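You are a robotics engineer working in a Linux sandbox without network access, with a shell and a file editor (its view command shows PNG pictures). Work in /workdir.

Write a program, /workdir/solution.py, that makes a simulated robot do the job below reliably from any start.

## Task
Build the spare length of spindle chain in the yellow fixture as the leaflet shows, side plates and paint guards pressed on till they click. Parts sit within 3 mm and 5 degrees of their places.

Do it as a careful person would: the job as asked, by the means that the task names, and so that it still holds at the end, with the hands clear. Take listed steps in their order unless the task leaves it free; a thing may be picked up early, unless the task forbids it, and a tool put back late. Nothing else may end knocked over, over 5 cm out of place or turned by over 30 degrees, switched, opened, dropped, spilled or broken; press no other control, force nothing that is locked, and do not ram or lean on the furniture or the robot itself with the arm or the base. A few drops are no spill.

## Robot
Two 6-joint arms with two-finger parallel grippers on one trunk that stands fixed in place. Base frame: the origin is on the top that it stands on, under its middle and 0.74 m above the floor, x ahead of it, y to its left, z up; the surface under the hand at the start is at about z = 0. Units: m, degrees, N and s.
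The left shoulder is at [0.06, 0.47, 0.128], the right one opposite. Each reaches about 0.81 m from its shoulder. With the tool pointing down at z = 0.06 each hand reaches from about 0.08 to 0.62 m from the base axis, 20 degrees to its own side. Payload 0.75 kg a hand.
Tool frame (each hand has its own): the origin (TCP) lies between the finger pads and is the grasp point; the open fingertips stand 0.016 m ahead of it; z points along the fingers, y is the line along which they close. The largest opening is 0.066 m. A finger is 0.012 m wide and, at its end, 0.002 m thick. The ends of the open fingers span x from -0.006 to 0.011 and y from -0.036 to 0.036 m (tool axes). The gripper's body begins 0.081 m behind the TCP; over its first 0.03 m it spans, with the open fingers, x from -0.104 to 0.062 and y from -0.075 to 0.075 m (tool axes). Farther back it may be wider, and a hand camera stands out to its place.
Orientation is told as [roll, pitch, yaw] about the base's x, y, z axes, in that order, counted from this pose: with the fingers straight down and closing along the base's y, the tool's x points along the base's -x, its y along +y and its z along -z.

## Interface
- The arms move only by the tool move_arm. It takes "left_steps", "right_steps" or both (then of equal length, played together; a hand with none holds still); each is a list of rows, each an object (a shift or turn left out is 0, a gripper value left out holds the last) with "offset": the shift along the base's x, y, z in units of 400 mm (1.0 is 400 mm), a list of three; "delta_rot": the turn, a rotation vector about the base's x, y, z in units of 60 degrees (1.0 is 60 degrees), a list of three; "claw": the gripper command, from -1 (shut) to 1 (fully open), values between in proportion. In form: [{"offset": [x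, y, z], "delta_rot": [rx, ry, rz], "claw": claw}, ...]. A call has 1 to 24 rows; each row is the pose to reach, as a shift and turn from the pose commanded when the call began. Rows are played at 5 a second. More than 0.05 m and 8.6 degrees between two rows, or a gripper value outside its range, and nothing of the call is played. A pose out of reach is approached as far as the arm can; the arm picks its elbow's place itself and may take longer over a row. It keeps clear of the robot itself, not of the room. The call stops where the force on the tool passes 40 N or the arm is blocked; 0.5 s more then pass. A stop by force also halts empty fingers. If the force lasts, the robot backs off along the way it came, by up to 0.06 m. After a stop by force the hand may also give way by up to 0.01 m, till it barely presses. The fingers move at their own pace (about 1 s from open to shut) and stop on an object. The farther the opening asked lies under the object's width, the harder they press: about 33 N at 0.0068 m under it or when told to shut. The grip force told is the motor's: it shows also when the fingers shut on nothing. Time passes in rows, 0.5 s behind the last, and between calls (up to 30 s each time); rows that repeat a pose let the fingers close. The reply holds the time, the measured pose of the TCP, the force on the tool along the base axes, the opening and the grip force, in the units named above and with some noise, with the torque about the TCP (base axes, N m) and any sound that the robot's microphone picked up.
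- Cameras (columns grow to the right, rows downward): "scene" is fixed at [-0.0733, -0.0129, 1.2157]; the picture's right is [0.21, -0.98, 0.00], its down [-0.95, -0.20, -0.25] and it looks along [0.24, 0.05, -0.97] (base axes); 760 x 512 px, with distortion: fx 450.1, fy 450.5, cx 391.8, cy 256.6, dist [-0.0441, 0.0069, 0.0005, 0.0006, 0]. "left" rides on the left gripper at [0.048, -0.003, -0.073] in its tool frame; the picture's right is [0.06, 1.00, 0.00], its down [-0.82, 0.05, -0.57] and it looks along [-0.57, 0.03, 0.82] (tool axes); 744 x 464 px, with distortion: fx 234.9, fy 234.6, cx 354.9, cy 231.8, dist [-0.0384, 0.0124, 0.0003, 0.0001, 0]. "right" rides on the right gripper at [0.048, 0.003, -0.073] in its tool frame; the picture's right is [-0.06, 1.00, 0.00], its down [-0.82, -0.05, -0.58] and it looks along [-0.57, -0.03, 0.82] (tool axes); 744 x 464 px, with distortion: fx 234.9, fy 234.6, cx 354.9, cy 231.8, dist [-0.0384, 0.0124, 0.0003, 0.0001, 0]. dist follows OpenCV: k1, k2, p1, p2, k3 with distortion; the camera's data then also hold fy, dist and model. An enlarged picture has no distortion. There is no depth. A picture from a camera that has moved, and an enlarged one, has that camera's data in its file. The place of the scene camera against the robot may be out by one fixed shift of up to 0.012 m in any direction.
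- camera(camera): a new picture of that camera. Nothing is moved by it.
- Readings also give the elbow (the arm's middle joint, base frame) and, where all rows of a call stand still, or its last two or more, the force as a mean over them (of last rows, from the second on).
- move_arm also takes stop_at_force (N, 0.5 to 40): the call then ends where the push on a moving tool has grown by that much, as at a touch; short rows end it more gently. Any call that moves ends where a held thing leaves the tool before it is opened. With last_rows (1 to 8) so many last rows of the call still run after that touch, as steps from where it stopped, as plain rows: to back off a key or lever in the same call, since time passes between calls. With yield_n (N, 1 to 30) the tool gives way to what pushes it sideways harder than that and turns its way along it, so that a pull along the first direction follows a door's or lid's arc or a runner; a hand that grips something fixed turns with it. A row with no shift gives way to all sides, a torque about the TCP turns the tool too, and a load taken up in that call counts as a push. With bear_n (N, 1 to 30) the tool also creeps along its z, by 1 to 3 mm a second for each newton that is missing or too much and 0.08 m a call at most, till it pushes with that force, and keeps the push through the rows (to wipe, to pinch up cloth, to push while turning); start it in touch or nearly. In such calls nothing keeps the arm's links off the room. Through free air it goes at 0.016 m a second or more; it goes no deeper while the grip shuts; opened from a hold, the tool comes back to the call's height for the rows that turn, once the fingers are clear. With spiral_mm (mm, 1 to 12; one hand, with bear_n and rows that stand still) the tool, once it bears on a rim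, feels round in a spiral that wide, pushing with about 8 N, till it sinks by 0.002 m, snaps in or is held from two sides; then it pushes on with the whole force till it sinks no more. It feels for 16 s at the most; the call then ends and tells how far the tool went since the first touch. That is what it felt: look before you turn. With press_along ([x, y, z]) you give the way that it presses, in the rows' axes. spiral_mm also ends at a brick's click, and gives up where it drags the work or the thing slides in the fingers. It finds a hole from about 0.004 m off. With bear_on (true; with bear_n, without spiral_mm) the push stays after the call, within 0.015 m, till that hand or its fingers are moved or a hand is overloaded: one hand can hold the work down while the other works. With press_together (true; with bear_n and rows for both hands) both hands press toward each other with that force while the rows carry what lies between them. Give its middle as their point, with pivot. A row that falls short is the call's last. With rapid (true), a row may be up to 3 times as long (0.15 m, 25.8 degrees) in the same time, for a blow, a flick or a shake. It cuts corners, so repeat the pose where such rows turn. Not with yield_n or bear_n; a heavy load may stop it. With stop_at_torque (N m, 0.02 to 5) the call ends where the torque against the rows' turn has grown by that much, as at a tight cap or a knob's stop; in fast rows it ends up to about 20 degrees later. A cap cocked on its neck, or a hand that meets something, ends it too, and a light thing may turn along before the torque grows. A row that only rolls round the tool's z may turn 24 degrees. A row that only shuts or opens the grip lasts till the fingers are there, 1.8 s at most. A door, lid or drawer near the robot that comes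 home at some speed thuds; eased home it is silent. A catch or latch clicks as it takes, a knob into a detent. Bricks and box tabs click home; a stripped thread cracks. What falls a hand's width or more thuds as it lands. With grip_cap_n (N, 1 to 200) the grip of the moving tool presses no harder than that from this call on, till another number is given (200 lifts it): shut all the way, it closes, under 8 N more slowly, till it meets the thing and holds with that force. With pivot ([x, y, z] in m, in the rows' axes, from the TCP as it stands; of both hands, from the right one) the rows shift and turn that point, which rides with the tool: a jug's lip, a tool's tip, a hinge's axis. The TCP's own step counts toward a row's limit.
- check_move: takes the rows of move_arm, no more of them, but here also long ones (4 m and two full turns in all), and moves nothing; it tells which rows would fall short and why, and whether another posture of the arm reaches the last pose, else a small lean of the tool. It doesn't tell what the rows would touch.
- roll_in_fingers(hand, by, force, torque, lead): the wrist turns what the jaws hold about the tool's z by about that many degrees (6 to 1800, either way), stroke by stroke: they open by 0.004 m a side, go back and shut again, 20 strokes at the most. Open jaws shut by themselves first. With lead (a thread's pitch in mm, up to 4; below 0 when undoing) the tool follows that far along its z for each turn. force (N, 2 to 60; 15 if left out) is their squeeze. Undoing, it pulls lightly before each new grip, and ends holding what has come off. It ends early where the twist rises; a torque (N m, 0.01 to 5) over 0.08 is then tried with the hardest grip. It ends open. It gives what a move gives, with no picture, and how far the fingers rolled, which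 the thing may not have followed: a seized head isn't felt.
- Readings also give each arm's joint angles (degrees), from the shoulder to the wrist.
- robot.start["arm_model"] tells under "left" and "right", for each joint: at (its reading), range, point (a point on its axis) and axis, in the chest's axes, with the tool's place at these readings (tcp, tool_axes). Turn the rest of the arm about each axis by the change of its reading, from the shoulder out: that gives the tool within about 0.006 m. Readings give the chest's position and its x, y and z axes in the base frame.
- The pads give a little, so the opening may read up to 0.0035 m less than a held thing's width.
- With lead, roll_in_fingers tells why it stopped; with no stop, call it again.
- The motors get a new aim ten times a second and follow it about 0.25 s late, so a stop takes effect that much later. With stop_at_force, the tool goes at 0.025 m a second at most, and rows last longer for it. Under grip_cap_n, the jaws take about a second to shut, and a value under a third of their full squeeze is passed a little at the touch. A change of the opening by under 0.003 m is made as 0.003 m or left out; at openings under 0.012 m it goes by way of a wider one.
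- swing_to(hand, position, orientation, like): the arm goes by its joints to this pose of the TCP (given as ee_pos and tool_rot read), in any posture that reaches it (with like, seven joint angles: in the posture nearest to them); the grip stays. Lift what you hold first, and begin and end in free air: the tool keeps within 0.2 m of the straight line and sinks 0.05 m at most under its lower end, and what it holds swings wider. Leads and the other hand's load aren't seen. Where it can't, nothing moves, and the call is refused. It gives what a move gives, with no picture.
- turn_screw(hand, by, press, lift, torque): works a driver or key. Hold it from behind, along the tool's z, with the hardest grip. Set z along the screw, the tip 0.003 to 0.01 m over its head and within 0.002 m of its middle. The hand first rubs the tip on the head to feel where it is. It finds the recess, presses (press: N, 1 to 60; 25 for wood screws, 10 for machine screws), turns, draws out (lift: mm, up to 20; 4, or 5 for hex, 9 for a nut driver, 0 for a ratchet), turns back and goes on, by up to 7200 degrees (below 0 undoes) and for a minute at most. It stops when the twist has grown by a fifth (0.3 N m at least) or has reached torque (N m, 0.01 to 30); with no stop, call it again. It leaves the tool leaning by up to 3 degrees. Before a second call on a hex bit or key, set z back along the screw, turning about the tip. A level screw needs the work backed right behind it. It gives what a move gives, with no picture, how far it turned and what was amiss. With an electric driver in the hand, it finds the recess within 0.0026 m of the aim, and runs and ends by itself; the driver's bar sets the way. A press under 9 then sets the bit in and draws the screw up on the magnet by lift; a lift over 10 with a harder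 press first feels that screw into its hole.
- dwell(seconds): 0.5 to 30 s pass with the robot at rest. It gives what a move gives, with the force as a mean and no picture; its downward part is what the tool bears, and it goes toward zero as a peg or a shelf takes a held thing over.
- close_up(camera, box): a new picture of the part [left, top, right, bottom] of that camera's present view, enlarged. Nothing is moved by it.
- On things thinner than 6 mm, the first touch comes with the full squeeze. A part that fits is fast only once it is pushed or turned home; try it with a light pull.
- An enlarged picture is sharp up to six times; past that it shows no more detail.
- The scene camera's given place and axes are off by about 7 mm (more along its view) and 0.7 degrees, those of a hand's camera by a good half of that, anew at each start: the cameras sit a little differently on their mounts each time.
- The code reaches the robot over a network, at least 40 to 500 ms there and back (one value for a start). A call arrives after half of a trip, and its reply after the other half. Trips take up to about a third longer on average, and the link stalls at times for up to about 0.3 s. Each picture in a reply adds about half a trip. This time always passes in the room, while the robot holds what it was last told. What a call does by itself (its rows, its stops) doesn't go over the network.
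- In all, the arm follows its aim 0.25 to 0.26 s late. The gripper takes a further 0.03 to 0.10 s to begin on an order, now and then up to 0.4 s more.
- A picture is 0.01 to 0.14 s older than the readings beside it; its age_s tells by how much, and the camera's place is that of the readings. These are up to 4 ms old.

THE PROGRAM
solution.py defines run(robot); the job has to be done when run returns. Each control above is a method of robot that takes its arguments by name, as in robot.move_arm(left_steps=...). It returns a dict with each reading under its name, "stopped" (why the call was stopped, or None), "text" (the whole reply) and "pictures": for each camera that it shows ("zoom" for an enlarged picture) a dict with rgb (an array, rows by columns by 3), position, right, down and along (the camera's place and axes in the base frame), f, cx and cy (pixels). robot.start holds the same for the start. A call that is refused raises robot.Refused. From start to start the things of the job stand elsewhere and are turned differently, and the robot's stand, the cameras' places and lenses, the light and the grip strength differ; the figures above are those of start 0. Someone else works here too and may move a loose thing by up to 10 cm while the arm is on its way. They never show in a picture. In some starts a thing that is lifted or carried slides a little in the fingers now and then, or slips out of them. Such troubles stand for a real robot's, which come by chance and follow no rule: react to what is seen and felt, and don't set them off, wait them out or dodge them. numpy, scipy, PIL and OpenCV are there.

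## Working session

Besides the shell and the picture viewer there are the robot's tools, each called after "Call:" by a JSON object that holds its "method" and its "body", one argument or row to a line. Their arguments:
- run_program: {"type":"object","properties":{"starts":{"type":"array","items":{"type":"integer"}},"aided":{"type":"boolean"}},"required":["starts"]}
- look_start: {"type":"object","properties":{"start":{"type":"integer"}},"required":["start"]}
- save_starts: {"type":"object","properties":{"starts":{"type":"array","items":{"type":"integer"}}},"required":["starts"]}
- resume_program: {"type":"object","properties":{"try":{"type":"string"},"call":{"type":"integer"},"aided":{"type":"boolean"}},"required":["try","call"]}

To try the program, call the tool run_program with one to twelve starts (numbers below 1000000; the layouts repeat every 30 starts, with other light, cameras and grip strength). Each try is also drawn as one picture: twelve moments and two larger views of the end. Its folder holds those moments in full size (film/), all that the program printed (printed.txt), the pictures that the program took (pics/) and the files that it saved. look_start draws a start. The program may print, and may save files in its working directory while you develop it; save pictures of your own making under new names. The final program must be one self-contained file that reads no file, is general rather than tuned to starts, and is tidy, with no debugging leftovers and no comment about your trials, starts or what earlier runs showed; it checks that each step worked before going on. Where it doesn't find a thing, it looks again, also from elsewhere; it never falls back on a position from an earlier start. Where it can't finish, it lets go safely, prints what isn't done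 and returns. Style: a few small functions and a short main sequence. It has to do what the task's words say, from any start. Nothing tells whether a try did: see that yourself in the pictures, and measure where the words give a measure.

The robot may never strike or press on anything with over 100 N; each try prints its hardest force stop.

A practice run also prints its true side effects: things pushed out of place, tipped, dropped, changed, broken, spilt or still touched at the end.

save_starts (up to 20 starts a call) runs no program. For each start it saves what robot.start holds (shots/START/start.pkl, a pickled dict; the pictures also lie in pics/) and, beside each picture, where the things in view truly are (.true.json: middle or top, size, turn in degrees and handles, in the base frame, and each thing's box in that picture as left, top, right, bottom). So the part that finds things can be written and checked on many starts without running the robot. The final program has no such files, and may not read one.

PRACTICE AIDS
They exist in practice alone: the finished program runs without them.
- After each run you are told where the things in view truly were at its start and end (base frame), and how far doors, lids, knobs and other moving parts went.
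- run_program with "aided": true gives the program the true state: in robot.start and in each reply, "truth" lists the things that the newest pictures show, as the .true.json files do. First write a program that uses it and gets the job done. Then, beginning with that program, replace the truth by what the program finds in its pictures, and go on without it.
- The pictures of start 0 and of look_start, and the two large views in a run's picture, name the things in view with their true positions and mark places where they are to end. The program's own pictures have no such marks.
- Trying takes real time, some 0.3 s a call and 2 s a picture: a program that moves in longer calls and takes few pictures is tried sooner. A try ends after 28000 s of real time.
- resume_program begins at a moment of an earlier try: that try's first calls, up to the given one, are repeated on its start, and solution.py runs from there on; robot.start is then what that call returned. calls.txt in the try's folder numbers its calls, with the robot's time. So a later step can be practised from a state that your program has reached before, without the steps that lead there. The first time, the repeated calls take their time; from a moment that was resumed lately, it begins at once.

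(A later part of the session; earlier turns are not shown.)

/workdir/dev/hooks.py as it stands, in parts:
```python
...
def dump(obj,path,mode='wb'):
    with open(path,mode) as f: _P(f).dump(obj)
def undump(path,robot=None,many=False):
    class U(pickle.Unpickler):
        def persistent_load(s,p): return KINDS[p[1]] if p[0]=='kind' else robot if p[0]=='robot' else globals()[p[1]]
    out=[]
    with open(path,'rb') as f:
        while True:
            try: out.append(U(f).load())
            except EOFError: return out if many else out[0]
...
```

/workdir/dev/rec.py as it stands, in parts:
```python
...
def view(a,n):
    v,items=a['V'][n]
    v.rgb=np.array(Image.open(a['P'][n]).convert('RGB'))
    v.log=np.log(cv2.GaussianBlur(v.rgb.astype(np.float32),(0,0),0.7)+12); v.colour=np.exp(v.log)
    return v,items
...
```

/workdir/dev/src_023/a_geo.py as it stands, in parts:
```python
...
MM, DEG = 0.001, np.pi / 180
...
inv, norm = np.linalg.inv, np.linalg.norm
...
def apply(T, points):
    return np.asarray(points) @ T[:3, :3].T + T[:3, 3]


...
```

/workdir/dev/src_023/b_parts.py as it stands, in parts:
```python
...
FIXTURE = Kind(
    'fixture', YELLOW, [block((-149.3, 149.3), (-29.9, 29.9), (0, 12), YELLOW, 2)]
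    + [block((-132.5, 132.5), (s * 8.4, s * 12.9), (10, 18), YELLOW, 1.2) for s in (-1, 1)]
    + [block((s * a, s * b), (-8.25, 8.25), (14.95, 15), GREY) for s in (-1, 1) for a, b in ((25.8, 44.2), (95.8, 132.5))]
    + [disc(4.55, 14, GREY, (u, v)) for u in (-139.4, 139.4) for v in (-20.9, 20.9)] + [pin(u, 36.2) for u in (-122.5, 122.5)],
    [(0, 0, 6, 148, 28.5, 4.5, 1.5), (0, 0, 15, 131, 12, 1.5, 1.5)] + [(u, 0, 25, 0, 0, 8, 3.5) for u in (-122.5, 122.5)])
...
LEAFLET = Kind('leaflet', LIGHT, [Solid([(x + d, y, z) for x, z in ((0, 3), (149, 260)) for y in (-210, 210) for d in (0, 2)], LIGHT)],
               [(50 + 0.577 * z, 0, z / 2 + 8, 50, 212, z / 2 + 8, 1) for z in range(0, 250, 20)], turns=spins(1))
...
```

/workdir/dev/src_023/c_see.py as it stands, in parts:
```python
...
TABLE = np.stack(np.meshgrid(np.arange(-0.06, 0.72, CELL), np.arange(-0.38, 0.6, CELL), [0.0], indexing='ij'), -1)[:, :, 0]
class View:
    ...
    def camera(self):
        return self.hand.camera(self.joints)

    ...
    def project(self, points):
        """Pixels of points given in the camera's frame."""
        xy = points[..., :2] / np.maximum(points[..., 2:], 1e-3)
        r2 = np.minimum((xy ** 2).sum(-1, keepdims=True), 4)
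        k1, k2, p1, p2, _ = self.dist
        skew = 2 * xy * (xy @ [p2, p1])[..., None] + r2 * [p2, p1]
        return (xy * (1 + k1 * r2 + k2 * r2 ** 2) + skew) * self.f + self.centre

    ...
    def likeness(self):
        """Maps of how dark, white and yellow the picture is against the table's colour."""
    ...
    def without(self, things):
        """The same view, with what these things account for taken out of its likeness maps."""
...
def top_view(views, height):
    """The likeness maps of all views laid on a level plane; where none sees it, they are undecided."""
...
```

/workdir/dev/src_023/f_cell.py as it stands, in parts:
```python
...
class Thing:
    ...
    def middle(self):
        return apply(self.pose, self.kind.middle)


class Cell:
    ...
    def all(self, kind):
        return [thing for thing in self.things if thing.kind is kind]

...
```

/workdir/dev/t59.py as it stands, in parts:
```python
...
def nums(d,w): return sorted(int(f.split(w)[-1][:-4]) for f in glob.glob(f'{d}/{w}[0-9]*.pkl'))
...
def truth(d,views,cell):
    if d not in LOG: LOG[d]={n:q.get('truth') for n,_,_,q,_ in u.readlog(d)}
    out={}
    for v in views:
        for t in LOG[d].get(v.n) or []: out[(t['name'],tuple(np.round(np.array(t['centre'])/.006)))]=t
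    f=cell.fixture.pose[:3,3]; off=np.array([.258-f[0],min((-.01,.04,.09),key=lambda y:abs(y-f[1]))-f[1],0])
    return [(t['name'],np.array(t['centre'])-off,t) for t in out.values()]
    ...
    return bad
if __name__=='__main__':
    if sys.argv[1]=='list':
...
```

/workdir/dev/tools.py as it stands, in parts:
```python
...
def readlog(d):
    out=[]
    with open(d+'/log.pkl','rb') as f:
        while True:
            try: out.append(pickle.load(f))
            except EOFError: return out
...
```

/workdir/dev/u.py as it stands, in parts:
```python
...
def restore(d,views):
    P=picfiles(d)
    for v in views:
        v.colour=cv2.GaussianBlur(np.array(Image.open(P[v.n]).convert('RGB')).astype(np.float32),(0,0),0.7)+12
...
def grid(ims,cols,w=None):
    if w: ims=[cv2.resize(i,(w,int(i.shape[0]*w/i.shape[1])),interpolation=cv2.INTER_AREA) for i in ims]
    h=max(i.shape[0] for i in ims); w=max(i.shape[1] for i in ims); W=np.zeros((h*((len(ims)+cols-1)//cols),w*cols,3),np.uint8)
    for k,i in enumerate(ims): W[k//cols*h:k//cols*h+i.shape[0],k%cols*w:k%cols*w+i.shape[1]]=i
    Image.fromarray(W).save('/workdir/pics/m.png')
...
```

Call:
{"method": "run_program", "body": {
  "starts": [90,91,92,93,96,97,99,100,102,103,105,108],
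  "aided": true
}}

```text
start 90: the program ran to its end; ended at 497 s after 260 calls; force stops 0; side effects: none; picture: runs/024_start90/film.png
truly, at the start (base frame, m): pin link middle [0.056, 0.164, 0.023], turned -39.0 degrees; pin link middle [0.365, 0.145, 0.023], turned -176.0 degrees; pin link middle [0.122, 0.191, 0.023], turned -75.0 degrees; roller link middle [0.33, 0.03, 0.009], turned -71.0 degrees; roller link middle [0.318, 0.327, 0.009], turned -17.0 degrees; roller link middle [0.339, 0.222, 0.009], turned -78.0 degrees; roller link middle [0.541, -0.021, 0.009], turned -106.0 degrees; black spindle middle [0.444, 0.11, 0.077], turned 88.0 degrees; silver spindle middle [0.437, -0.09, 0.089], turned 88.0 degrees; black spindle middle [0.443, 0.06, 0.077], turned 88.0 degrees; black spindle middle [0.441, 0.01, 0.077], turned 88.0 degrees; silver spindle middle [0.436, -0.14, 0.089], turned 88.0 degrees; black spindle middle [0.439, -0.04, 0.077], turned 88.0 degrees; side plate middle [0.23, -0.137, 0.022], turned -77.0 degrees; side plate middle [0.275, -0.127, 0.022], turned -77.0 degrees; side plate middle [0.319, -0.117, 0.022], turned -77.0 degrees
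truly, at the end (base frame, m): pin link middle [0.258, 0.09, 0.035], turned 90.0 degrees; pin link middle [0.366, 0.199, 0.006], turned 148.0 degrees; pin link middle [0.194, 0.148, 0.006], turned -90.0 degrees; roller link middle [0.33, 0.03, 0.009], turned -71.0 degrees; roller link middle [0.347, 0.253, 0.008], turned -107.0 degrees; roller link middle [0.304, 0.162, 0.009], turned -74.0 degrees; roller link middle [0.541, -0.021, 0.009], turned -106.0 degrees; black spindle middle [0.444, 0.11, 0.077], turned 88.0 degrees; silver spindle middle [0.437, -0.09, 0.089], turned 88.0 degrees; black spindle middle [0.443, 0.06, 0.077], turned 88.0 degrees; black spindle middle [0.441, 0.01, 0.077], turned 88.0 degrees; silver spindle middle [0.436, -0.14, 0.089], turned 88.0 degrees; black spindle middle [0.439, -0.04, 0.077], turned 88.0 degrees; side plate middle [0.229, -0.137, 0.022], turned -77.0 degrees; side plate middle [0.274, -0.127, 0.022], turned -77.0 degrees; side plate middle [0.306, -0.081, 0.012], turned -98.0 degrees

start 91: the program ran to its end; ended at 419 s after 216 calls; force stops 0; side effects: none; picture: runs/024_start91/film.png
truly, at the start (base frame, m): pin link middle [0.17, 0.048, 0.023], turned 111.0 degrees; pin link middle [0.318, 0.362, 0.023], turned -31.0 degrees; pin link middle [0.234, 0.355, 0.023], turned -151.0 degrees; roller link middle [0.346, 0.277, 0.009], turned -34.0 degrees; roller link middle [0.142, 0.147, 0.009], turned -113.0 degrees; roller link middle [0.335, 0.434, 0.009], turned 89.0 degrees; roller link middle [0.38, 0.372, 0.009], turned 62.0 degrees; black spindle middle [0.388, 0.148, 0.077], turned 88.0 degrees; silver spindle middle [0.381, -0.052, 0.089], turned 88.0 degrees; black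 spindle middle [0.386, 0.098, 0.077], turned 88.0 degrees; black spindle middle [0.384, 0.048, 0.077], turned 88.0 degrees; silver spindle middle [0.379, -0.102, 0.089], turned 88.0 degrees; black spindle middle [0.382, -0.002, 0.077], turned 88.0 degrees; side plate middle [0.181, -0.129, 0.022], turned -82.0 degrees; side plate middle [0.227, -0.122, 0.022], turned -82.0 degrees; side plate middle [0.272, -0.115, 0.022], turned -82.0 degrees
truly, at the end (base frame, m): pin link middle [0.258, 0.019, 0.035], turned 89.0 degrees; pin link middle [0.318, 0.362, 0.023], turned -33.0 degrees; pin link middle [0.3, 0.294, 0.006], turned 179.0 degrees; roller link middle [0.259, 0.163, 0.023], turned -89.0 degrees; roller link middle [0.142, 0.147, 0.009], turned -113.0 degrees; roller link middle [0.335, 0.434, 0.009], turned 89.0 degrees; roller link middle [0.371, 0.303, 0.009], turned 45.0 degrees; black spindle middle [0.388, 0.148, 0.077], turned 88.0 degrees; silver spindle middle [0.381, -0.052, 0.089], turned 88.0 degrees; black spindle middle [0.386, 0.098, 0.077], turned 88.0 degrees; black spindle middle [0.384, 0.048, 0.077], turned 88.0 degrees; silver spindle middle [0.379, -0.102, 0.089], turned 88.0 degrees; black spindle middle [0.382, -0.002, 0.077], turned 88.0 degrees; side plate middle [0.184, -0.128, 0.022], turned -82.0 degrees; side plate middle [0.237, -0.104, 0.017], turned -85.0 degrees; side plate middle [0.306, 0.005, 0.002], turned -111.0 degrees

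start 92: the program ran to its end; ended at 481 s after 260 calls; force stops 0; side effects: none; picture: runs/024_start92/film.png
truly, at the start (base frame, m): pin link middle [0.337, 0.09, 0.023], turned 31.0 degrees; pin link middle [0.289, 0.205, 0.023], turned -126.0 degrees; pin link middle [0.125, 0.056, 0.023], turned -54.0 degrees; roller link middle [0.399, 0.117, 0.009], turned 95.0 degrees; roller link middle [0.141, -0.015, 0.009], turned -147.0 degrees; roller link middle [0.268, 0.331, 0.009], turned 131.0 degrees; roller link middle [0.089, 0.231, 0.009], turned -146.0 degrees; black spindle middle [0.436, -0.015, 0.077], turned 81.0 degrees; silver spindle middle [0.403, -0.213, 0.089], turned 81.0 degrees; black spindle middle [0.428, -0.065, 0.077], turned 81.0 degrees; black spindle middle [0.42, -0.114, 0.077], turned 81.0 degrees; silver spindle middle [0.395, -0.262, 0.089], turned 81.0 degrees; black spindle middle [0.411, -0.163, 0.077], turned 81.0 degrees; side plate middle [0.182, -0.222, 0.022], turned -97.0 degrees; side plate middle [0.228, -0.227, 0.022], turned -97.0 degrees; side plate middle [0.273, -0.233, 0.022], turned -97.0 degrees
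truly, at the end (base frame, m): pin link middle [0.226, -0.008, 0.015], turned -90.0 degrees; pin link middle [0.286, 0.196, 0.023], turned -128.0 degrees; pin link middle [0.258, 0.061, 0.035], turned -90.0 degrees; roller link middle [0.312, 0.096, 0.009], turned 93.0 degrees; roller link middle [0.186, -0.105, 0.009], turned -137.0 degrees; roller link middle [0.268, 0.331, 0.009], turned 131.0 degrees; roller link middle [0.089, 0.231, 0.009], turned -146.0 degrees; black spindle middle [0.436, -0.015, 0.077], turned 81.0 degrees; silver spindle middle [0.403, -0.213, 0.089], turned 81.0 degrees; black spindle middle [0.428, -0.065, 0.077], turned 81.0 degrees; black spindle middle [0.42, -0.114, 0.077], turned 81.0 degrees; silver spindle middle [0.395, -0.262, 0.089], turned 81.0 degrees; black spindle middle [0.411, -0.163, 0.077], turned 81.0 degrees; side plate middle [0.182, -0.222, 0.022], turned -98.0 degrees; side plate middle [0.228, -0.228, 0.022], turned -98.0 degrees; side plate middle [0.252, -0.071, 0.021], turned -133.0 degrees

start 93: the program ran to its end; ended at 553 s after 258 calls; force stops 0; side effects: none; picture: runs/024_start93/film.png
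truly, at the start (base frame, m): pin link middle [0.161, 0.027, 0.023], turned -29.0 degrees; pin link middle [0.449, 0.156, 0.023], turned 9.0 degrees; pin link middle [0.435, 0.212, 0.023], turned 95.0 degrees; roller link middle [0.091, 0.164, 0.009], turned 2.0 degrees; roller link middle [0.26, 0.235, 0.009], turned -36.0 degrees; roller link middle [0.343, 0.068, 0.009], turned -88.0 degrees; roller link middle [0.188, 0.239, 0.009], turned -92.0 degrees; black spindle middle [0.447, 0.047, 0.077], turned 81.0 degrees; silver spindle middle [0.416, -0.151, 0.089], turned 81.0 degrees; black spindle middle [0.439, -0.003, 0.077], turned 81.0 degrees; black spindle middle [0.431, -0.052, 0.077], turned 81.0 degrees; silver spindle middle [0.408, -0.2, 0.089], turned 81.0 degrees; black spindle middle [0.424, -0.102, 0.077], turned 81.0 degrees; side plate middle [0.163, -0.175, 0.022], turned -104.0 degrees; side plate middle [0.208, -0.186, 0.022], turned -104.0 degrees; side plate middle [0.253, -0.197, 0.022], turned -104.0 degrees
truly, at the end (base frame, m): pin link middle [0.258, 0.04, 0.035], turned 90.0 degrees; pin link middle [0.428, 0.138, 0.023], turned -9.0 degrees; pin link middle [0.345, 0.152, 0.006], turned 116.0 degrees; roller link middle [0.091, 0.164, 0.009], turned 2.0 degrees; roller link middle [0.335, 0.263, 0.009], turned 66.0 degrees; roller link middle [0.354, 0.081, 0.009], turned -124.0 degrees; roller link middle [0.188, 0.239, 0.009], turned -92.0 degrees; black spindle middle [0.447, 0.047, 0.077], turned 81.0 degrees; silver spindle middle [0.416, -0.151, 0.089], turned 81.0 degrees; black spindle middle [0.439, -0.003, 0.077], turned 81.0 degrees; black spindle middle [0.431, -0.052, 0.077], turned 81.0 degrees; silver spindle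 middle [0.408, -0.2, 0.089], turned 81.0 degrees; black spindle middle [0.424, -0.102, 0.077], turned 81.0 degrees; side plate middle [0.163, -0.176, 0.022], turned -104.0 degrees; side plate middle [0.222, -0.124, 0.002], turned -59.0 degrees; side plate middle [0.252, -0.165, 0.012], turned -131.0 degrees

start 96: the program ran to its end; ended at 532 s after 263 calls; force stops 0; side effects: none; picture: runs/024_start96/film.png
truly, at the start (base frame, m): pin link middle [0.2, 0.156, 0.023], turned -50.0 degrees; pin link middle [0.369, 0.058, 0.023], turned -161.0 degrees; pin link middle [0.136, 0.215, 0.023], turned -109.0 degrees; roller link middle [0.331, 0.153, 0.009], turned 44.0 degrees; roller link middle [0.33, 0.29, 0.009], turned 57.0 degrees; roller link middle [0.33, 0.429, 0.009], turned 152.0 degrees; roller link middle [0.197, 0.367, 0.009], turned 11.0 degrees; silver spindle middle [0.444, -0.091, 0.089], turned 89.0 degrees; black spindle middle [0.445, 0.059, 0.077], turned 89.0 degrees; black spindle middle [0.445, 0.009, 0.077], turned 89.0 degrees; silver spindle middle [0.443, -0.141, 0.089], turned 89.0 degrees; black spindle middle [0.444, -0.041, 0.077], turned 89.0 degrees; side plate middle [0.285, -0.154, 0.022], turned -88.0 degrees; side plate middle [0.331, -0.152, 0.022], turned -88.0 degrees; side plate middle [0.377, -0.15, 0.022], turned -88.0 degrees; paint guard middle [0.542, 0.063, 0.01], turned 150.0 degrees
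truly, at the end (base frame, m): pin link middle [0.197, 0.114, 0.006], turned -7.0 degrees; pin link middle [0.255, 0.024, 0.041], turned -91.0 degrees; pin link middle [0.258, 0.09, 0.035], turned -90.0 degrees; roller link middle [0.33, 0.107, 0.008], turned 103.0 degrees; roller link middle [0.293, 0.132, 0.016], turned 180.0 degrees; roller link middle [0.33, 0.429, 0.009], turned 152.0 degrees; roller link middle [0.197, 0.367, 0.009], turned 11.0 degrees; black spindle middle [0.446, 0.109, 0.077], turned 89.0 degrees; silver spindle middle [0.444, -0.091, 0.089], turned 89.0 degrees; black spindle middle [0.445, 0.059, 0.077], turned 89.0 degrees; black spindle middle [0.445, 0.009, 0.077], turned 89.0 degrees; silver spindle middle [0.443, -0.141, 0.089], turned 89.0 degrees; black spindle middle [0.444, -0.041, 0.077], turned 89.0 degrees; side plate middle [0.264, 0.0, 0.019], turned -82.0 degrees; side plate middle [0.332, -0.152, 0.022], turned -88.0 degrees; side plate middle [0.378, -0.15, 0.022], turned -88.0 degrees

start 97: the program ran to its end; ended at 455 s after 227 calls; force stops 0; side effects: none; picture: runs/024_start97/film.png
truly, at the start (base frame, m): pin link middle [0.093, 0.023, 0.023], turned -150.0 degrees; pin link middle [0.319, 0.041, 0.023], turned 73.0 degrees; pin link middle [0.132, 0.093, 0.023], turned -167.0 degrees; roller link middle [0.414, 0.133, 0.009], turned -105.0 degrees; roller link middle [0.452, -0.162, 0.009], turned -160.0 degrees; roller link middle [0.433, 0.22, 0.009], turned -96.0 degrees; roller link middle [0.427, 0.06, 0.009], turned -28.0 degrees; black spindle middle [0.379, -0.029, 0.077], turned 91.0 degrees; silver spindle middle [0.382, -0.229, 0.089], turned 91.0 degrees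; black spindle middle [0.38, -0.079, 0.077], turned 91.0 degrees; black spindle middle [0.381, -0.129, 0.077], turned 91.0 degrees; silver spindle middle [0.383, -0.279, 0.089], turned 91.0 degrees; black spindle middle [0.382, -0.179, 0.077], turned 91.0 degrees; side plate middle [0.219, -0.215, 0.022], turned -121.0 degrees; side plate middle [0.258, -0.238, 0.022], turned -121.0 degrees; side plate middle [0.298, -0.262, 0.022], turned -121.0 degrees
truly, at the end (base frame, m): pin link middle [0.298, -0.009, 0.012], turned 90.0 degrees; pin link middle [0.306, 0.072, 0.023], turned 105.0 degrees; pin link middle [0.258, -0.08, 0.035], turned 90.0 degrees; roller link middle [0.294, 0.076, 0.017], turned -180.0 degrees; roller link middle [0.452, -0.162, 0.009], turned -160.0 degrees; roller link middle [0.406, 0.263, 0.009], turned -98.0 degrees; roller link middle [0.427, 0.06, 0.009], turned -28.0 degrees; black spindle middle [0.379, -0.029, 0.077], turned 91.0 degrees; silver spindle middle [0.382, -0.229, 0.089], turned 91.0 degrees; black spindle middle [0.38, -0.079, 0.077], turned 91.0 degrees; black spindle middle [0.381, -0.129, 0.077], turned 91.0 degrees; silver spindle middle [0.383, -0.279, 0.089], turned 91.0 degrees; black spindle middle [0.382, -0.179, 0.077], turned 91.0 degrees; side plate middle [0.258, -0.085, 0.06], turned -90.0 degrees; side plate middle [0.268, -0.174, 0.002], turned 178.0 degrees; side plate middle [0.298, -0.263, 0.022], turned -120.0 degrees

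start 99: the program ran to its end; ended at 495 s after 258 calls; force stops 0; side effects: none; picture: runs/024_start99/film.png
truly, at the start (base frame, m): pin link middle [0.07, 0.294, 0.023], turned 114.0 degrees; pin link middle [0.354, 0.259, 0.023], turned 10.0 degrees; pin link middle [0.121, 0.196, 0.023], turned 138.0 degrees; roller link middle [0.33, 0.315, 0.009], turned -30.0 degrees; roller link middle [0.363, 0.166, 0.009], turned -105.0 degrees; roller link middle [0.198, 0.387, 0.009], turned -46.0 degrees; roller link middle [0.347, 0.087, 0.009], turned 26.0 degrees; black spindle middle [0.436, 0.135, 0.077], turned 92.0 degrees; silver spindle middle [0.444, -0.065, 0.089], turned 92.0 degrees; black spindle middle [0.438, 0.085, 0.077], turned 92.0 degrees; black spindle middle [0.44, 0.035, 0.077], turned 92.0 degrees; silver spindle middle [0.446, -0.115, 0.089], turned 92.0 degrees; black spindle middle [0.442, -0.015, 0.077], turned 92.0 degrees; side plate middle [0.247, -0.14, 0.022], turned -105.0 degrees; side plate middle [0.292, -0.152, 0.022], turned -105.0 degrees; side plate middle [0.336, -0.163, 0.022], turned -105.0 degrees
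truly, at the end (base frame, m): pin link middle [0.144, 0.077, 0.006], turned 26.0 degrees; pin link middle [0.258, 0.09, 0.035], turned 90.0 degrees; pin link middle [0.153, 0.201, 0.006], turned -121.0 degrees; roller link middle [0.309, 0.158, 0.017], turned -99.0 degrees; roller link middle [0.363, 0.166, 0.009], turned -105.0 degrees; roller link middle [0.198, 0.387, 0.009], turned -46.0 degrees; roller link middle [0.299, 0.185, 0.014], turned -51.0 degrees; black spindle middle [0.436, 0.135, 0.077], turned 92.0 degrees; silver spindle middle [0.444, -0.065, 0.089], turned 92.0 degrees; black spindle middle [0.438, 0.085, 0.077], turned 92.0 degrees; black spindle middle [0.44, 0.035, 0.077], turned 92.0 degrees; silver spindle middle [0.446, -0.115, 0.089], turned 92.0 degrees; black spindle middle [0.442, -0.015, 0.077], turned 92.0 degrees; side plate middle [0.25, -0.1, 0.01], turned -132.0 degrees; side plate middle [0.275, -0.128, 0.012], turned -119.0 degrees; side plate middle [0.336, -0.163, 0.022], turned -104.0 degrees

start 100: the program ran to its end; ended at 569 s after 261 calls; force stops 0; side effects: none; picture: runs/024_start100/film.png
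truly, at the start (base frame, m): pin link middle [0.157, -0.107, 0.023], turned 10.0 degrees; pin link middle [0.325, 0.192, 0.023], turned -128.0 degrees; pin link middle [0.014, 0.127, 0.023], turned 131.0 degrees; roller link middle [0.117, 0.118, 0.009], turned 26.0 degrees; roller link middle [0.391, 0.154, 0.009], turned -138.0 degrees; roller link middle [0.092, 0.053, 0.009], turned -20.0 degrees; roller link middle [0.338, -0.085, 0.009], turned 147.0 degrees; black spindle middle [0.415, 0.017, 0.077], turned 93.0 degrees; silver spindle middle [0.426, -0.183, 0.089], turned 93.0 degrees; black spindle middle [0.417, -0.033, 0.077], turned 93.0 degrees; black spindle middle [0.42, -0.083, 0.077], turned 93.0 degrees; silver spindle middle [0.429, -0.233, 0.089], turned 93.0 degrees; black spindle middle [0.423, -0.133, 0.077], turned 93.0 degrees; side plate middle [0.255, -0.255, 0.022], turned -94.0 degrees; side plate middle [0.301, -0.258, 0.022], turned -94.0 degrees; side plate middle [0.346, -0.262, 0.022], turned -94.0 degrees
truly, at the end (base frame, m):

start 102: the program ran to its end; ended at 552 s after 262 calls; force stops 0; side effects: none; picture: runs/024_start102/film.png
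truly, at the start (base frame, m): pin link middle [0.341, 0.071, 0.023], turned -130.0 degrees; pin link middle [0.136, 0.163, 0.023], turned 2.0 degrees; pin link middle [0.185, 0.113, 0.023], turned 50.0 degrees; roller link middle [0.269, 0.234, 0.009], turned 179.0 degrees; roller link middle [0.301, 0.318, 0.009], turned 85.0 degrees; roller link middle [0.297, 0.178, 0.009], turned -47.0 degrees; roller link middle [0.358, -0.007, 0.009], turned 16.0 degrees; black spindle middle [0.425, 0.011, 0.077], turned 91.0 degrees; silver spindle middle [0.43, -0.189, 0.089], turned 91.0 degrees; black spindle middle [0.426, -0.039, 0.077], turned 91.0 degrees; black spindle middle [0.427, -0.089, 0.077], turned 91.0 degrees; silver spindle middle [0.431, -0.239, 0.089], turned 91.0 degrees; black spindle middle [0.428, -0.139, 0.077], turned 91.0 degrees; side plate middle [0.119, -0.224, 0.022], turned -96.0 degrees; side plate middle [0.165, -0.229, 0.022], turned -96.0 degrees; side plate middle [0.211, -0.233, 0.022], turned -96.0 degrees
truly, at the end (base frame, m):

start 103: the program ran to its end; ended at 484 s after 262 calls; force stops 0; side effects: none; picture: runs/024_start103/film.png
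truly, at the start (base frame, m): pin link middle [0.161, -0.08, 0.023], turned -98.0 degrees; pin link middle [0.173, 0.307, 0.023], turned 118.0 degrees; pin link middle [0.389, 0.101, 0.023], turned -171.0 degrees; roller link middle [0.432, 0.053, 0.009], turned 33.0 degrees; roller link middle [0.357, -0.014, 0.009], turned 113.0 degrees; roller link middle [0.165, 0.168, 0.009], turned -148.0 degrees; roller link middle [0.324, 0.187, 0.009], turned -167.0 degrees; black spindle middle [0.436, -0.023, 0.077], turned 90.0 degrees; silver spindle middle [0.434, -0.223, 0.089], turned 90.0 degrees; black spindle middle [0.435, -0.073, 0.077], turned 90.0 degrees; black spindle middle [0.435, -0.123, 0.077], turned 90.0 degrees; silver spindle middle [0.434, -0.273, 0.089], turned 90.0 degrees; black spindle middle [0.434, -0.173, 0.077], turned 90.0 degrees; side plate middle [0.249, -0.247, 0.022], turned -93.0 degrees; side plate middle [0.295, -0.249, 0.022], turned -93.0 degrees; side plate middle [0.341, -0.252, 0.022], turned -93.0 degrees
truly, at the end (base frame, m): pin link middle [0.258, -0.081, 0.035], turned -90.0 degrees; pin link middle [0.217, 0.247, 0.023], turned 127.0 degrees; pin link middle [0.318, 0.07, 0.023], turned 137.0 degrees; roller link middle [0.432, 0.053, 0.009], turned 33.0 degrees; roller link middle [0.357, -0.014, 0.009], turned 113.0 degrees; roller link middle [0.163, 0.164, 0.009], turned -133.0 degrees; roller link middle [0.298, 0.112, 0.014], turned 8.0 degrees; black spindle middle [0.436, -0.023, 0.077], turned 90.0 degrees; silver spindle middle [0.434, -0.223, 0.089], turned 90.0 degrees; black spindle middle [0.435, -0.073, 0.077], turned 90.0 degrees; black spindle middle [0.435, -0.123, 0.077], turned 90.0 degrees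; silver spindle middle [0.434, -0.273, 0.089], turned 90.0 degrees; black spindle middle [0.434, -0.173, 0.077], turned 90.0 degrees; side plate middle [0.248, -0.247, 0.022], turned -93.0 degrees; side plate middle [0.299, -0.126, 0.002], turned -82.0 degrees; side plate middle [0.303, -0.093, 0.008], turned -133.0 degrees

start 105: the program ran to its end; ended at 543 s after 259 calls; force stops 0; side effects: none; picture: runs/024_start105/film.png
truly, at the start (base frame, m): pin link middle [0.434, 0.368, 0.023], turned 110.0 degrees; pin link middle [0.353, 0.06, 0.023], turned 89.0 degrees; pin link middle [0.157, 0.016, 0.023], turned 108.0 degrees; roller link middle [0.239, 0.224, 0.009], turned -170.0 degrees; roller link middle [0.151, 0.113, 0.009], turned -58.0 degrees; roller link middle [0.341, 0.207, 0.009], turned 61.0 degrees; roller link middle [0.426, 0.076, 0.009], turned 163.0 degrees; black spindle middle [0.442, 0.007, 0.077], turned 92.0 degrees; silver spindle middle [0.448, -0.193, 0.089], turned 92.0 degrees; black spindle middle [0.444, -0.043, 0.077], turned 92.0 degrees; black spindle middle [0.445, -0.093, 0.077], turned 92.0 degrees; silver spindle middle [0.449, -0.243, 0.089], turned 92.0 degrees; black spindle middle [0.446, -0.143, 0.077], turned 92.0 degrees; side plate middle [0.167, -0.232, 0.022], turned -104.0 degrees; side plate middle [0.211, -0.243, 0.022], turned -104.0 degrees; side plate middle [0.256, -0.254, 0.022], turned -104.0 degrees
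truly, at the end (base frame, m): pin link middle [0.375, 0.221, 0.023], turned 100.0 degrees; pin link middle [0.334, 0.033, 0.023], turned 92.0 degrees; pin link middle [0.258, -0.01, 0.035], turned -90.0 degrees; roller link middle [0.239, 0.224, 0.009], turned -170.0 degrees; roller link middle [0.143, 0.052, 0.008], turned -172.0 degrees; roller link middle [0.415, 0.137, 0.008], turned 118.0 degrees; roller link middle [0.426, 0.076, 0.009], turned 163.0 degrees; black spindle middle [0.442, 0.007, 0.077], turned 92.0 degrees; silver spindle middle [0.448, -0.193, 0.089], turned 92.0 degrees; black spindle middle [0.444, -0.043, 0.077], turned 92.0 degrees; black spindle middle [0.445, -0.093, 0.077], turned 92.0 degrees; silver spindle middle [0.449, -0.243, 0.089], turned 92.0 degrees; black spindle middle [0.446, -0.143, 0.077], turned 92.0 degrees; side plate middle [0.167, -0.232, 0.022], turned -104.0 degrees; side plate middle [0.22, -0.129, 0.009], turned 59.0 degrees; side plate middle [0.267, -0.129, 0.02], turned -90.0 degrees

start 108: the program ran to its end; ended at 412 s after 206 calls; force stops 0; side effects: none; picture: runs/024_start108/film.png
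truly, at the start (base frame, m): pin link middle [0.248, 0.251, 0.023], turned -134.0 degrees; pin link middle [0.164, -0.033, 0.023], turned 22.0 degrees; pin link middle [0.194, 0.296, 0.023], turned 96.0 degrees; roller link middle [0.441, 0.362, 0.009], turned 158.0 degrees; roller link middle [0.164, 0.056, 0.009], turned -133.0 degrees; roller link middle [0.308, 0.218, 0.009], turned -118.0 degrees; roller link middle [0.166, 0.182, 0.009], turned 155.0 degrees; black spindle middle [0.447, -0.013, 0.077], turned 87.0 degrees; silver spindle middle [0.437, -0.213, 0.089], turned 87.0 degrees; black spindle middle [0.444, -0.063, 0.077], turned 87.0 degrees; black spindle middle [0.442, -0.113, 0.077], turned 87.0 degrees; silver spindle middle [0.435, -0.263, 0.089], turned 87.0 degrees; black spindle middle [0.44, -0.163, 0.077], turned 87.0 degrees; side plate middle [0.18, -0.277, 0.022], turned -89.0 degrees; side plate middle [0.226, -0.276, 0.022], turned -89.0 degrees; side plate middle [0.272, -0.275, 0.022], turned -89.0 degrees
truly, at the end (base frame, m): pin link middle [0.219, 0.219, 0.006], turned -116.0 degrees; pin link middle [0.258, -0.01, 0.035], turned 90.0 degrees; pin link middle [0.243, 0.213, 0.012], turned 14.0 degrees; roller link middle [0.441, 0.362, 0.009], turned 158.0 degrees; roller link middle [0.162, 0.041, 0.008], turned -126.0 degrees; roller link middle [0.334, 0.115, 0.008], turned -176.0 degrees; roller link middle [0.166, 0.182, 0.009], turned 155.0 degrees; black spindle middle [0.447, -0.013, 0.077], turned 87.0 degrees; silver spindle middle [0.437, -0.213, 0.089], turned 87.0 degrees; black spindle middle [0.444, -0.063, 0.077], turned 87.0 degrees; black spindle middle [0.442, -0.113, 0.077], turned 87.0 degrees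; silver spindle middle [0.435, -0.263, 0.089], turned 87.0 degrees; black spindle middle [0.44, -0.163, 0.077], turned 87.0 degrees; side plate middle [0.179, -0.277, 0.022], turned -89.0 degrees; side plate middle [0.225, -0.276, 0.022], turned -89.0 degrees; side plate middle [0.295, -0.257, 0.008], turned -86.0 degrees
```

```bash
cd /workdir; grep -h TROUBLE runs/024_*/notes.txt | cut -c1-110; grep -c DROP runs/024_*/notes.txt | cut -d: -f2 | tr '\n' ' '; sed -n '1,200p' dev/u.py | grep -E "^def " ; python3 - <<'E'
import sys; sys.path.insert(0,'/workdir/dev')
import u
for n,name,kw,q,_ in u.readlog('/workdir/runs/024_start96'):
    if n>240 and q.get('truth'):
        for t in q['truth']:
            if t['name'] in('roller link','side plate'): print(n,t)
        break
E
```

```text
199 395s TROUBLE the left arm stopped: stopped in row 6 (left hand): the held thing left the tool; the command
205 407s TROUBLE a paint guard is not where it was
62 141s TROUBLE the left arm stopped: stopped in row 6 (left hand): the held thing left the tool; the commande
178 351s TROUBLE the left arm stopped: stopped in row 9 (left hand): the held thing left the tool; the command
86 184s TROUBLE a roller link is not where it was
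6 6 6 6 4 6 4 6 6 6 5 6 def rgb(view): return np.clip(view.colour-12,0,255).astype(np.uint8)
def overlay(M,view,items,k=1,gain=1.0):
def picfiles(d):
def restore(d,views):
def truth(n):
def grid(ims,cols,w=None):
def moves(M,d):
241 {'name': 'roller link', 'centre': [0.33, 0.107, 0.008], 'size': [0.051, 0.016, 0.018], 'yaw': 103.0, 'tilt': 90, 'foot_top_z': [0.0, 0.016]}
241 {'name': 'roller link', 'centre': [0.293, 0.132, 0.016], 'size': [0.051, 0.016, 0.018], 'yaw': 180.0, 'tilt': 90, 'foot_top_z': [-0.003, 0.035]}
241 {'name': 'roller link', 'centre': [0.33, 0.429, 0.009], 'size': [0.051, 0.016, 0.018], 'yaw': 152.0, 'tilt': 0, 'foot_top_z': [0.0, 0.018]}
241 {'name': 'roller link', 'centre': [0.197, 0.367, 0.009], 'size': [0.051, 0.016, 0.018], 'yaw': 11.0, 'tilt': 0, 'foot_top_z': [0.0, 0.018]}
241 {'name': 'side plate', 'centre': [0.264, 0.0, 0.019], 'size': [0.051, 0.016, 0.003], 'yaw': -82.0, 'tilt': 28, 'foot_top_z': [0.011, 0.026]}
241 {'name': 'side plate', 'centre': [0.332, -0.152, 0.022], 'size': [0.051, 0.016, 0.003], 'yaw': -88.0, 'tilt': 0, 'foot_top_z': [0.02, 0.023]}
241 {'name': 'side plate', 'centre': [0.378, -0.15, 0.022], 'size': [0.051, 0.016, 0.003], 'yaw': -88.0, 'tilt': 0, 'foot_top_z': [0.02, 0.023]}
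```

```bash
cd /workdir && cat > dev/t67.py <<'E'
"""change detection data of run 024"""
import sys; sys.path.insert(0,'/workdir/dev')
from t59 import *
STARTS=[90,91,92,93,96,97,99,100,102,103,105,108]
def allcases(): return [(s,k) for s in STARTS for k,n in enumerate(nums(f'/workdir/runs/024_start{s}','survey')) if k and hasattr(undump(f'/workdir/runs/024_start{s}/survey{n}.pkl')[0],'drop')]
def load(s,k):
    d=f'/workdir/runs/024_start{s}'; N=nums(d,'survey')
    before,old=undump(f'{d}/survey{N[k-1]}.pkl'); cell,views=undump(f'{d}/survey{N[k]}.pkl'); u.restore(d,old); u.restore(d,views)
    for v in old: v.hand=cell.hands[v.hand.side=='right']
    kind,where=cell.drop; was=[c for n,c,t in truth(d,old,cell) if n==kind.name]
    now=[(c,t) for n,c,t in truth(d,views,cell) if n==kind.name and not any(norm(x.middle()-c)<.008 for x in cell.all(kind))]
    c,t=max(now,key=lambda x:min([norm(x[0]-w) for w in was]+[1]),default=(None,None))
    return cell,views,before,old,kind,where,c,t
def changes(view,old):
    P=TABLE[100:250:30,150:350:40].reshape(-1,3)+.01*Z
    P=apply(view.camera(),np.array([(x,y,1) for x in(-.6,0,.6) for y in(-.5,0,.5)]))-view.camera()[:3,3]; P=view.camera()[:3,3]+P*((.01-view.camera()[2,3])/P[:,2])[:,None]
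    H=cv2.findHomography(*(v.project(apply(inv(v.camera()),P)) for v in(old,view)))[0]
    new,was=np.log(view.colour),np.log(cv2.warpPerspective(old.colour,H,tuple(view.size),borderMode=cv2.BORDER_REPLICATE))
    was+=np.median(new-was,axis=(0,1)); K=np.ones((3,3),np.uint8)
    return norm(np.maximum(new-cv2.dilate(was,K),0)+np.maximum(cv2.erode(was,K)-new,0),axis=2)
if __name__=='__main__':
    ims=[]
    for a in sys.argv[1:]:
        cell,views,before,old,kind,where,c,t=load(*map(int,a.split(':'))); print(a,kind.name,np.round(where*1000),None if c is None else np.round(c*1000),t and t['tilt'],[round(float(norm(v.joints-o.joints)/DEG),1) for v,o in zip(views,old)])
        for i in (0,2,6):
            ims.append((changes(views[i],old[i])*500).clip(0,255).astype(np.uint8)[...,None].repeat(3,2))
    u.grid(ims,3,500)
E
rm -f pics/m.png; timeout 500 python3 dev/t67.py 96:3 92:1 99:3 97:1
```

```text
96:3 side plate [265.   3.  84.] [261.   1.  19.] 29 [0.7, 0.1, 0.4, 0.7, 0.3, 0.2, 0.6, 0.6, 0.3, 0.6]
92:1 pin link [296. 197.  70.] [287. 191.  23.] 0 [8.7, 8.5, 8.9, 8.7, 8.9, 8.5, 1.6, 3.0, 2.6, 2.1]
99:3 side plate [ 288. -132.   69.] [ 271. -130.   12.] 180 [0.5, 0.4, 0.4, 0.5, 0.2, 0.8, 0.6, 0.5, 0.3, 0.4]
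97:1 pin link [311.  45.  71.] [305.  70.  23.] 0 [4.8, 4.5, 4.7, 4.4, 4.6, 4.4, 3.8, 3.9, 4.1, 4.0]
```

View /workdir/pics/m.png

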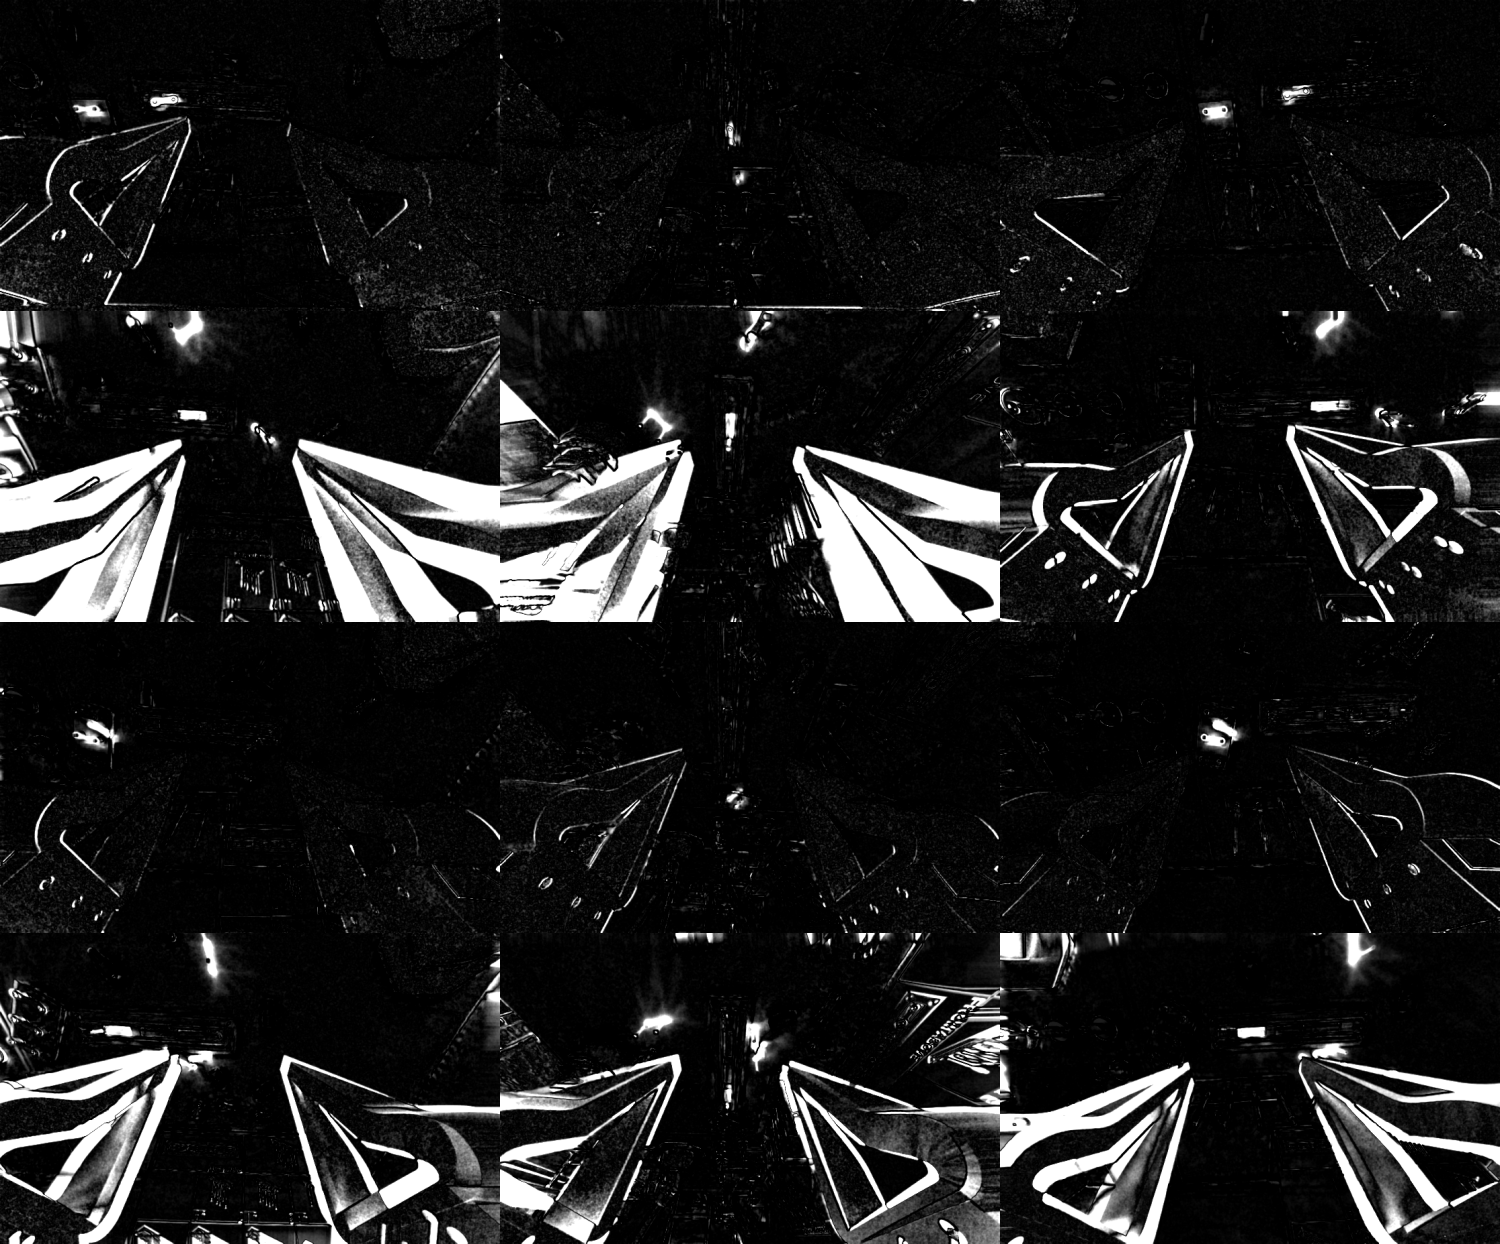

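```bash
cd /workdir && cat > dev/t68.py <<'E'
"""blobs from change maps; caches crops for the pose search"""
import sys; sys.path.insert(0,'/workdir/dev')
from t67 import *
def mask_of(view,things,grow=9):
    m,eye=np.zeros(view.size[::-1],np.uint8),inv(view.camera())
    for t in things:
        for s in t.kind.solids:
            p=apply(eye@t.pose,s.points)
            if p[:,2].min()>.02: cv2.fillConvexPoly(m,cv2.convexHull(view.project(p).astype(np.int32)),1)
    return cv2.dilate(m,np.ones((grow,grow),np.uint8))
def residual(cell,before,view,old,kind):
    v=view.without(cell.things); ch=expit((changes(view,old)-.2)/.05)
    m=mask_of(view,[t for t in cell.things+before.things if t.kind not in(FIXTURE,LEAFLET)])
    own=v.likeness@np.float32(kind.shades); r=ch*np.where(m,own,1)
    v.likeness=(r[...,None]*np.float32(kind.shades)).astype(np.float32); return v
def blobs(cell,vs,kind,count=4):
    H=np.arange(2,64,6)*MM; tops=[top_view(vs,h) for h in H]
    vol=np.array([cv2.GaussianBlur(t@np.float32(kind.shades)-t.min(2),(0,0),3) for t in tops])
    best=vol.max(0)*(TABLE[...,1]>cell.border-.04); out=[]
    for k in range(count):
        at=np.unravel_index(best.argmax(),best.shape); near=norm(TABLE-TABLE[at],axis=2)<.032
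        w=np.maximum(vol[:,near]-best[at]/2,0); p=w.sum(0)@TABLE[near]/w.sum()+w.sum(1)@H/w.sum()*Z
        out.append((p,best[at])); best[near]=0
    return out
if __name__=='__main__':
    C=allcases()[int(sys.argv[1])::2]
    for s,k in C:
        cell,views,before,old,kind,where,c,t=load(s,k)
        if c is None: print(s,k,'no truth'); continue
        vs=[residual(cell,before,v,o,kind) for v,o in zip(views,old)]; B=blobs(cell,vs,kind)
        rank=[i for i,(p,q) in enumerate(B) if norm((p-c)[:2])<.03]
        print(f'{s}:{k}',kind.name[:4],'tilt',t['tilt'],'z%d'%(c[2]*1000),'flew %d'%(norm((c-where)[:2])*1000),'rank',rank[:1],*['%.2f'%q for p,q in B[:3]],np.round((B[rank[0]][0]-c)*1000).astype(int) if rank else '',flush=True)
        dump((cell,kind,where,c,t,B),f'/tmp/blob_{s}_{k}.pkl')
E
(timeout 575 python3 dev/t68.py 1 > /tmp/a.txt 2>&1 &) ; timeout 575 python3 dev/t68.py 0 > /tmp/b.txt 2>&1; sleep 3; sort -n /tmp/a.txt /tmp/b.txt
```

```text
90 6 no truth
90:1 pin  tilt 96 z6 flew 44 rank [0] 0.99 0.97 0.89 [16  0 17]
90:2 roll tilt 0 z9 flew 15 rank [0] 1.00 0.88 0.46 [ 2  1 15]
90:3 side tilt 35 z12 flew 16 rank [0] 0.92 0.32 0.29 [ 0 14 -2]
90:4 pin  tilt 96 z6 flew 68 rank [0] 0.99 0.89 0.78 [-17  -9  16]
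90:5 roll tilt 90 z8 flew 41 rank [0] 1.00 0.93 0.60 [-1 -5 17]
91:1 roll tilt 119 z23 flew 27 rank [] 1.00 0.99 0.99 
91:2 side tilt 50 z17 flew 4 rank [0] 0.56 0.47 0.20 [-1  4  2]
91:3 pin  tilt 96 z6 flew 59 rank [0] 1.00 0.89 0.86 [ -2 -14  14]
91:4 side tilt 0 z2 flew 41 rank [1] 1.00 0.92 0.83 [-3  3  9]
92 6 no truth
92:1 pin  tilt 0 z23 flew 10 rank [] 1.00 1.00 1.00 
92:2 roll tilt 0 z9 flew 46 rank [0] 1.00 0.94 0.75 [-5 -5  9]
92:3 side tilt 0 z21 flew 12 rank [0] 0.82 0.73 0.26 [-2 -1 -6]
92:4 pin  tilt 123 z15 flew 31 rank [0] 0.97 0.81 0.75 [7 3 6]
92:5 roll tilt 0 z9 flew 2 rank [0] 1.00 0.90 0.88 [-1  9 16]
93:1 pin  tilt 96 z6 flew 50 rank [0] 1.00 0.92 0.87 [ 8  6 18]
93:2 roll tilt 0 z9 flew 115 rank [0] 0.92 0.84 0.78 [4 9 5]
93:3 side tilt 0 z12 flew 11 rank [0] 0.93 0.55 0.28 [ 9 16 -1]
93:4 pin  tilt 0 z23 flew 13 rank [0] 0.87 0.78 0.65 [-10  -1 -11]
93:5 roll tilt 0 z9 flew 25 rank [0] 0.98 0.55 0.35 [ 9 17 11]
93:6 side tilt 0 z2 flew 7 rank [0] 0.90 0.74 0.22 [0 6 9]
96 6 no truth
96:1 pin  tilt 96 z6 flew 49 rank [0] 0.93 0.84 0.81 [-3  8 10]
96:2 roll tilt 90 z8 flew 58 rank [0] 1.00 0.82 0.37 [ 0  3 16]
96:3 side tilt 29 z19 flew 4 rank [0] 0.75 0.49 0.21 [0 0 0]
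96:4 pin  tilt 11 z41 flew 0 rank [0] 0.91 0.68 0.35 [ -2   2 -17]
96:5 roll tilt 90 z16 flew 31 rank [0] 1.00 0.47 0.44 [0 6 7]
97:1 pin  tilt 0 z23 flew 25 rank [0] 0.97 0.96 0.94 [-4 13 -7]
97:2 side tilt 0 z60 flew 1 rank [] 1.00 0.91 0.68 
97:3 pin  tilt 113 z12 flew 44 rank [0] 0.99 0.89 0.69 [-6  6  8]
97:4 roll tilt 90 z17 flew 37 rank [0] 0.97 0.86 0.50 [-7  6  2]
97:5 side tilt 0 z2 flew 48 rank [0] 0.84 0.63 0.16 [2 4 6]
99:1 pin  tilt 96 z6 flew 75 rank [0] 0.99 0.91 0.87 [23 -9 17]
99:2 roll tilt 111 z16 flew 65 rank [0] 1.00 0.70 0.65 [ 3  5 10]
99:3 side tilt 180 z12 flew 16 rank [0] 0.64 0.27 0.26 [2 8 0]
99:4 pin  tilt 96 z6 flew 45 rank [0] 0.99 0.90 0.76 [ 9 -4 13]
99:5 roll tilt 106 z17 flew 23 rank [0] 0.99 0.99 0.89 [10 16  9]
99:6 side tilt 21 z10 flew 16 rank [0] 0.95 0.39 0.28 [3 9 0]
100 3 no truth
100 4 no truth
100 5 no truth
100 6 no truth
100:1 pin  tilt 0 z23 flew 7 rank [2] 0.98 0.97 0.96 [-3 -3 -5]
100:2 roll tilt 90 z8 flew 22 rank [0] 1.00 0.92 0.65 [ 7  5 15]
102 3 no truth
102 4 no truth
102 5 no truth
102 6 no truth
102:1 pin  tilt 0 z35 flew 4 rank [1] 0.87 0.86 0.76 [  1   2 -10]
102:2 roll tilt 180 z9 flew 79 rank [0] 1.00 0.71 0.55 [ 4  3 13]
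103:1 pin  tilt 0 z23 flew 3 rank [1] 0.99 0.99 0.96 [-2  8 -3]
103:2 roll tilt 93 z14 flew 42 rank [0] 1.00 0.82 0.52 [3 6 8]
103:3 side tilt 0 z2 flew 21 rank [0] 0.92 0.83 0.53 [-2  5 11]
103:4 pin  tilt 0 z23 flew 34 rank [0] 0.98 0.77 0.33 [ 3 -1 -5]
103:5 roll tilt 0 z9 flew 6 rank [0] 0.48 0.25 0.07 [ -6 -15   0]
103:6 side tilt 160 z8 flew 43 rank [0] 0.98 0.71 0.35 [ 1 15  5]
105:1 pin  tilt 0 z23 flew 31 rank [3] 0.97 0.97 0.97 [-3 -4 -1]
105:3 side tilt 15 z20 flew 0 rank [0] 0.82 0.41 0.28 [ 5  5 -1]
105:5 roll tilt 90 z8 flew 123 rank [0] 1.00 0.96 0.64 [-7  4 15]
```

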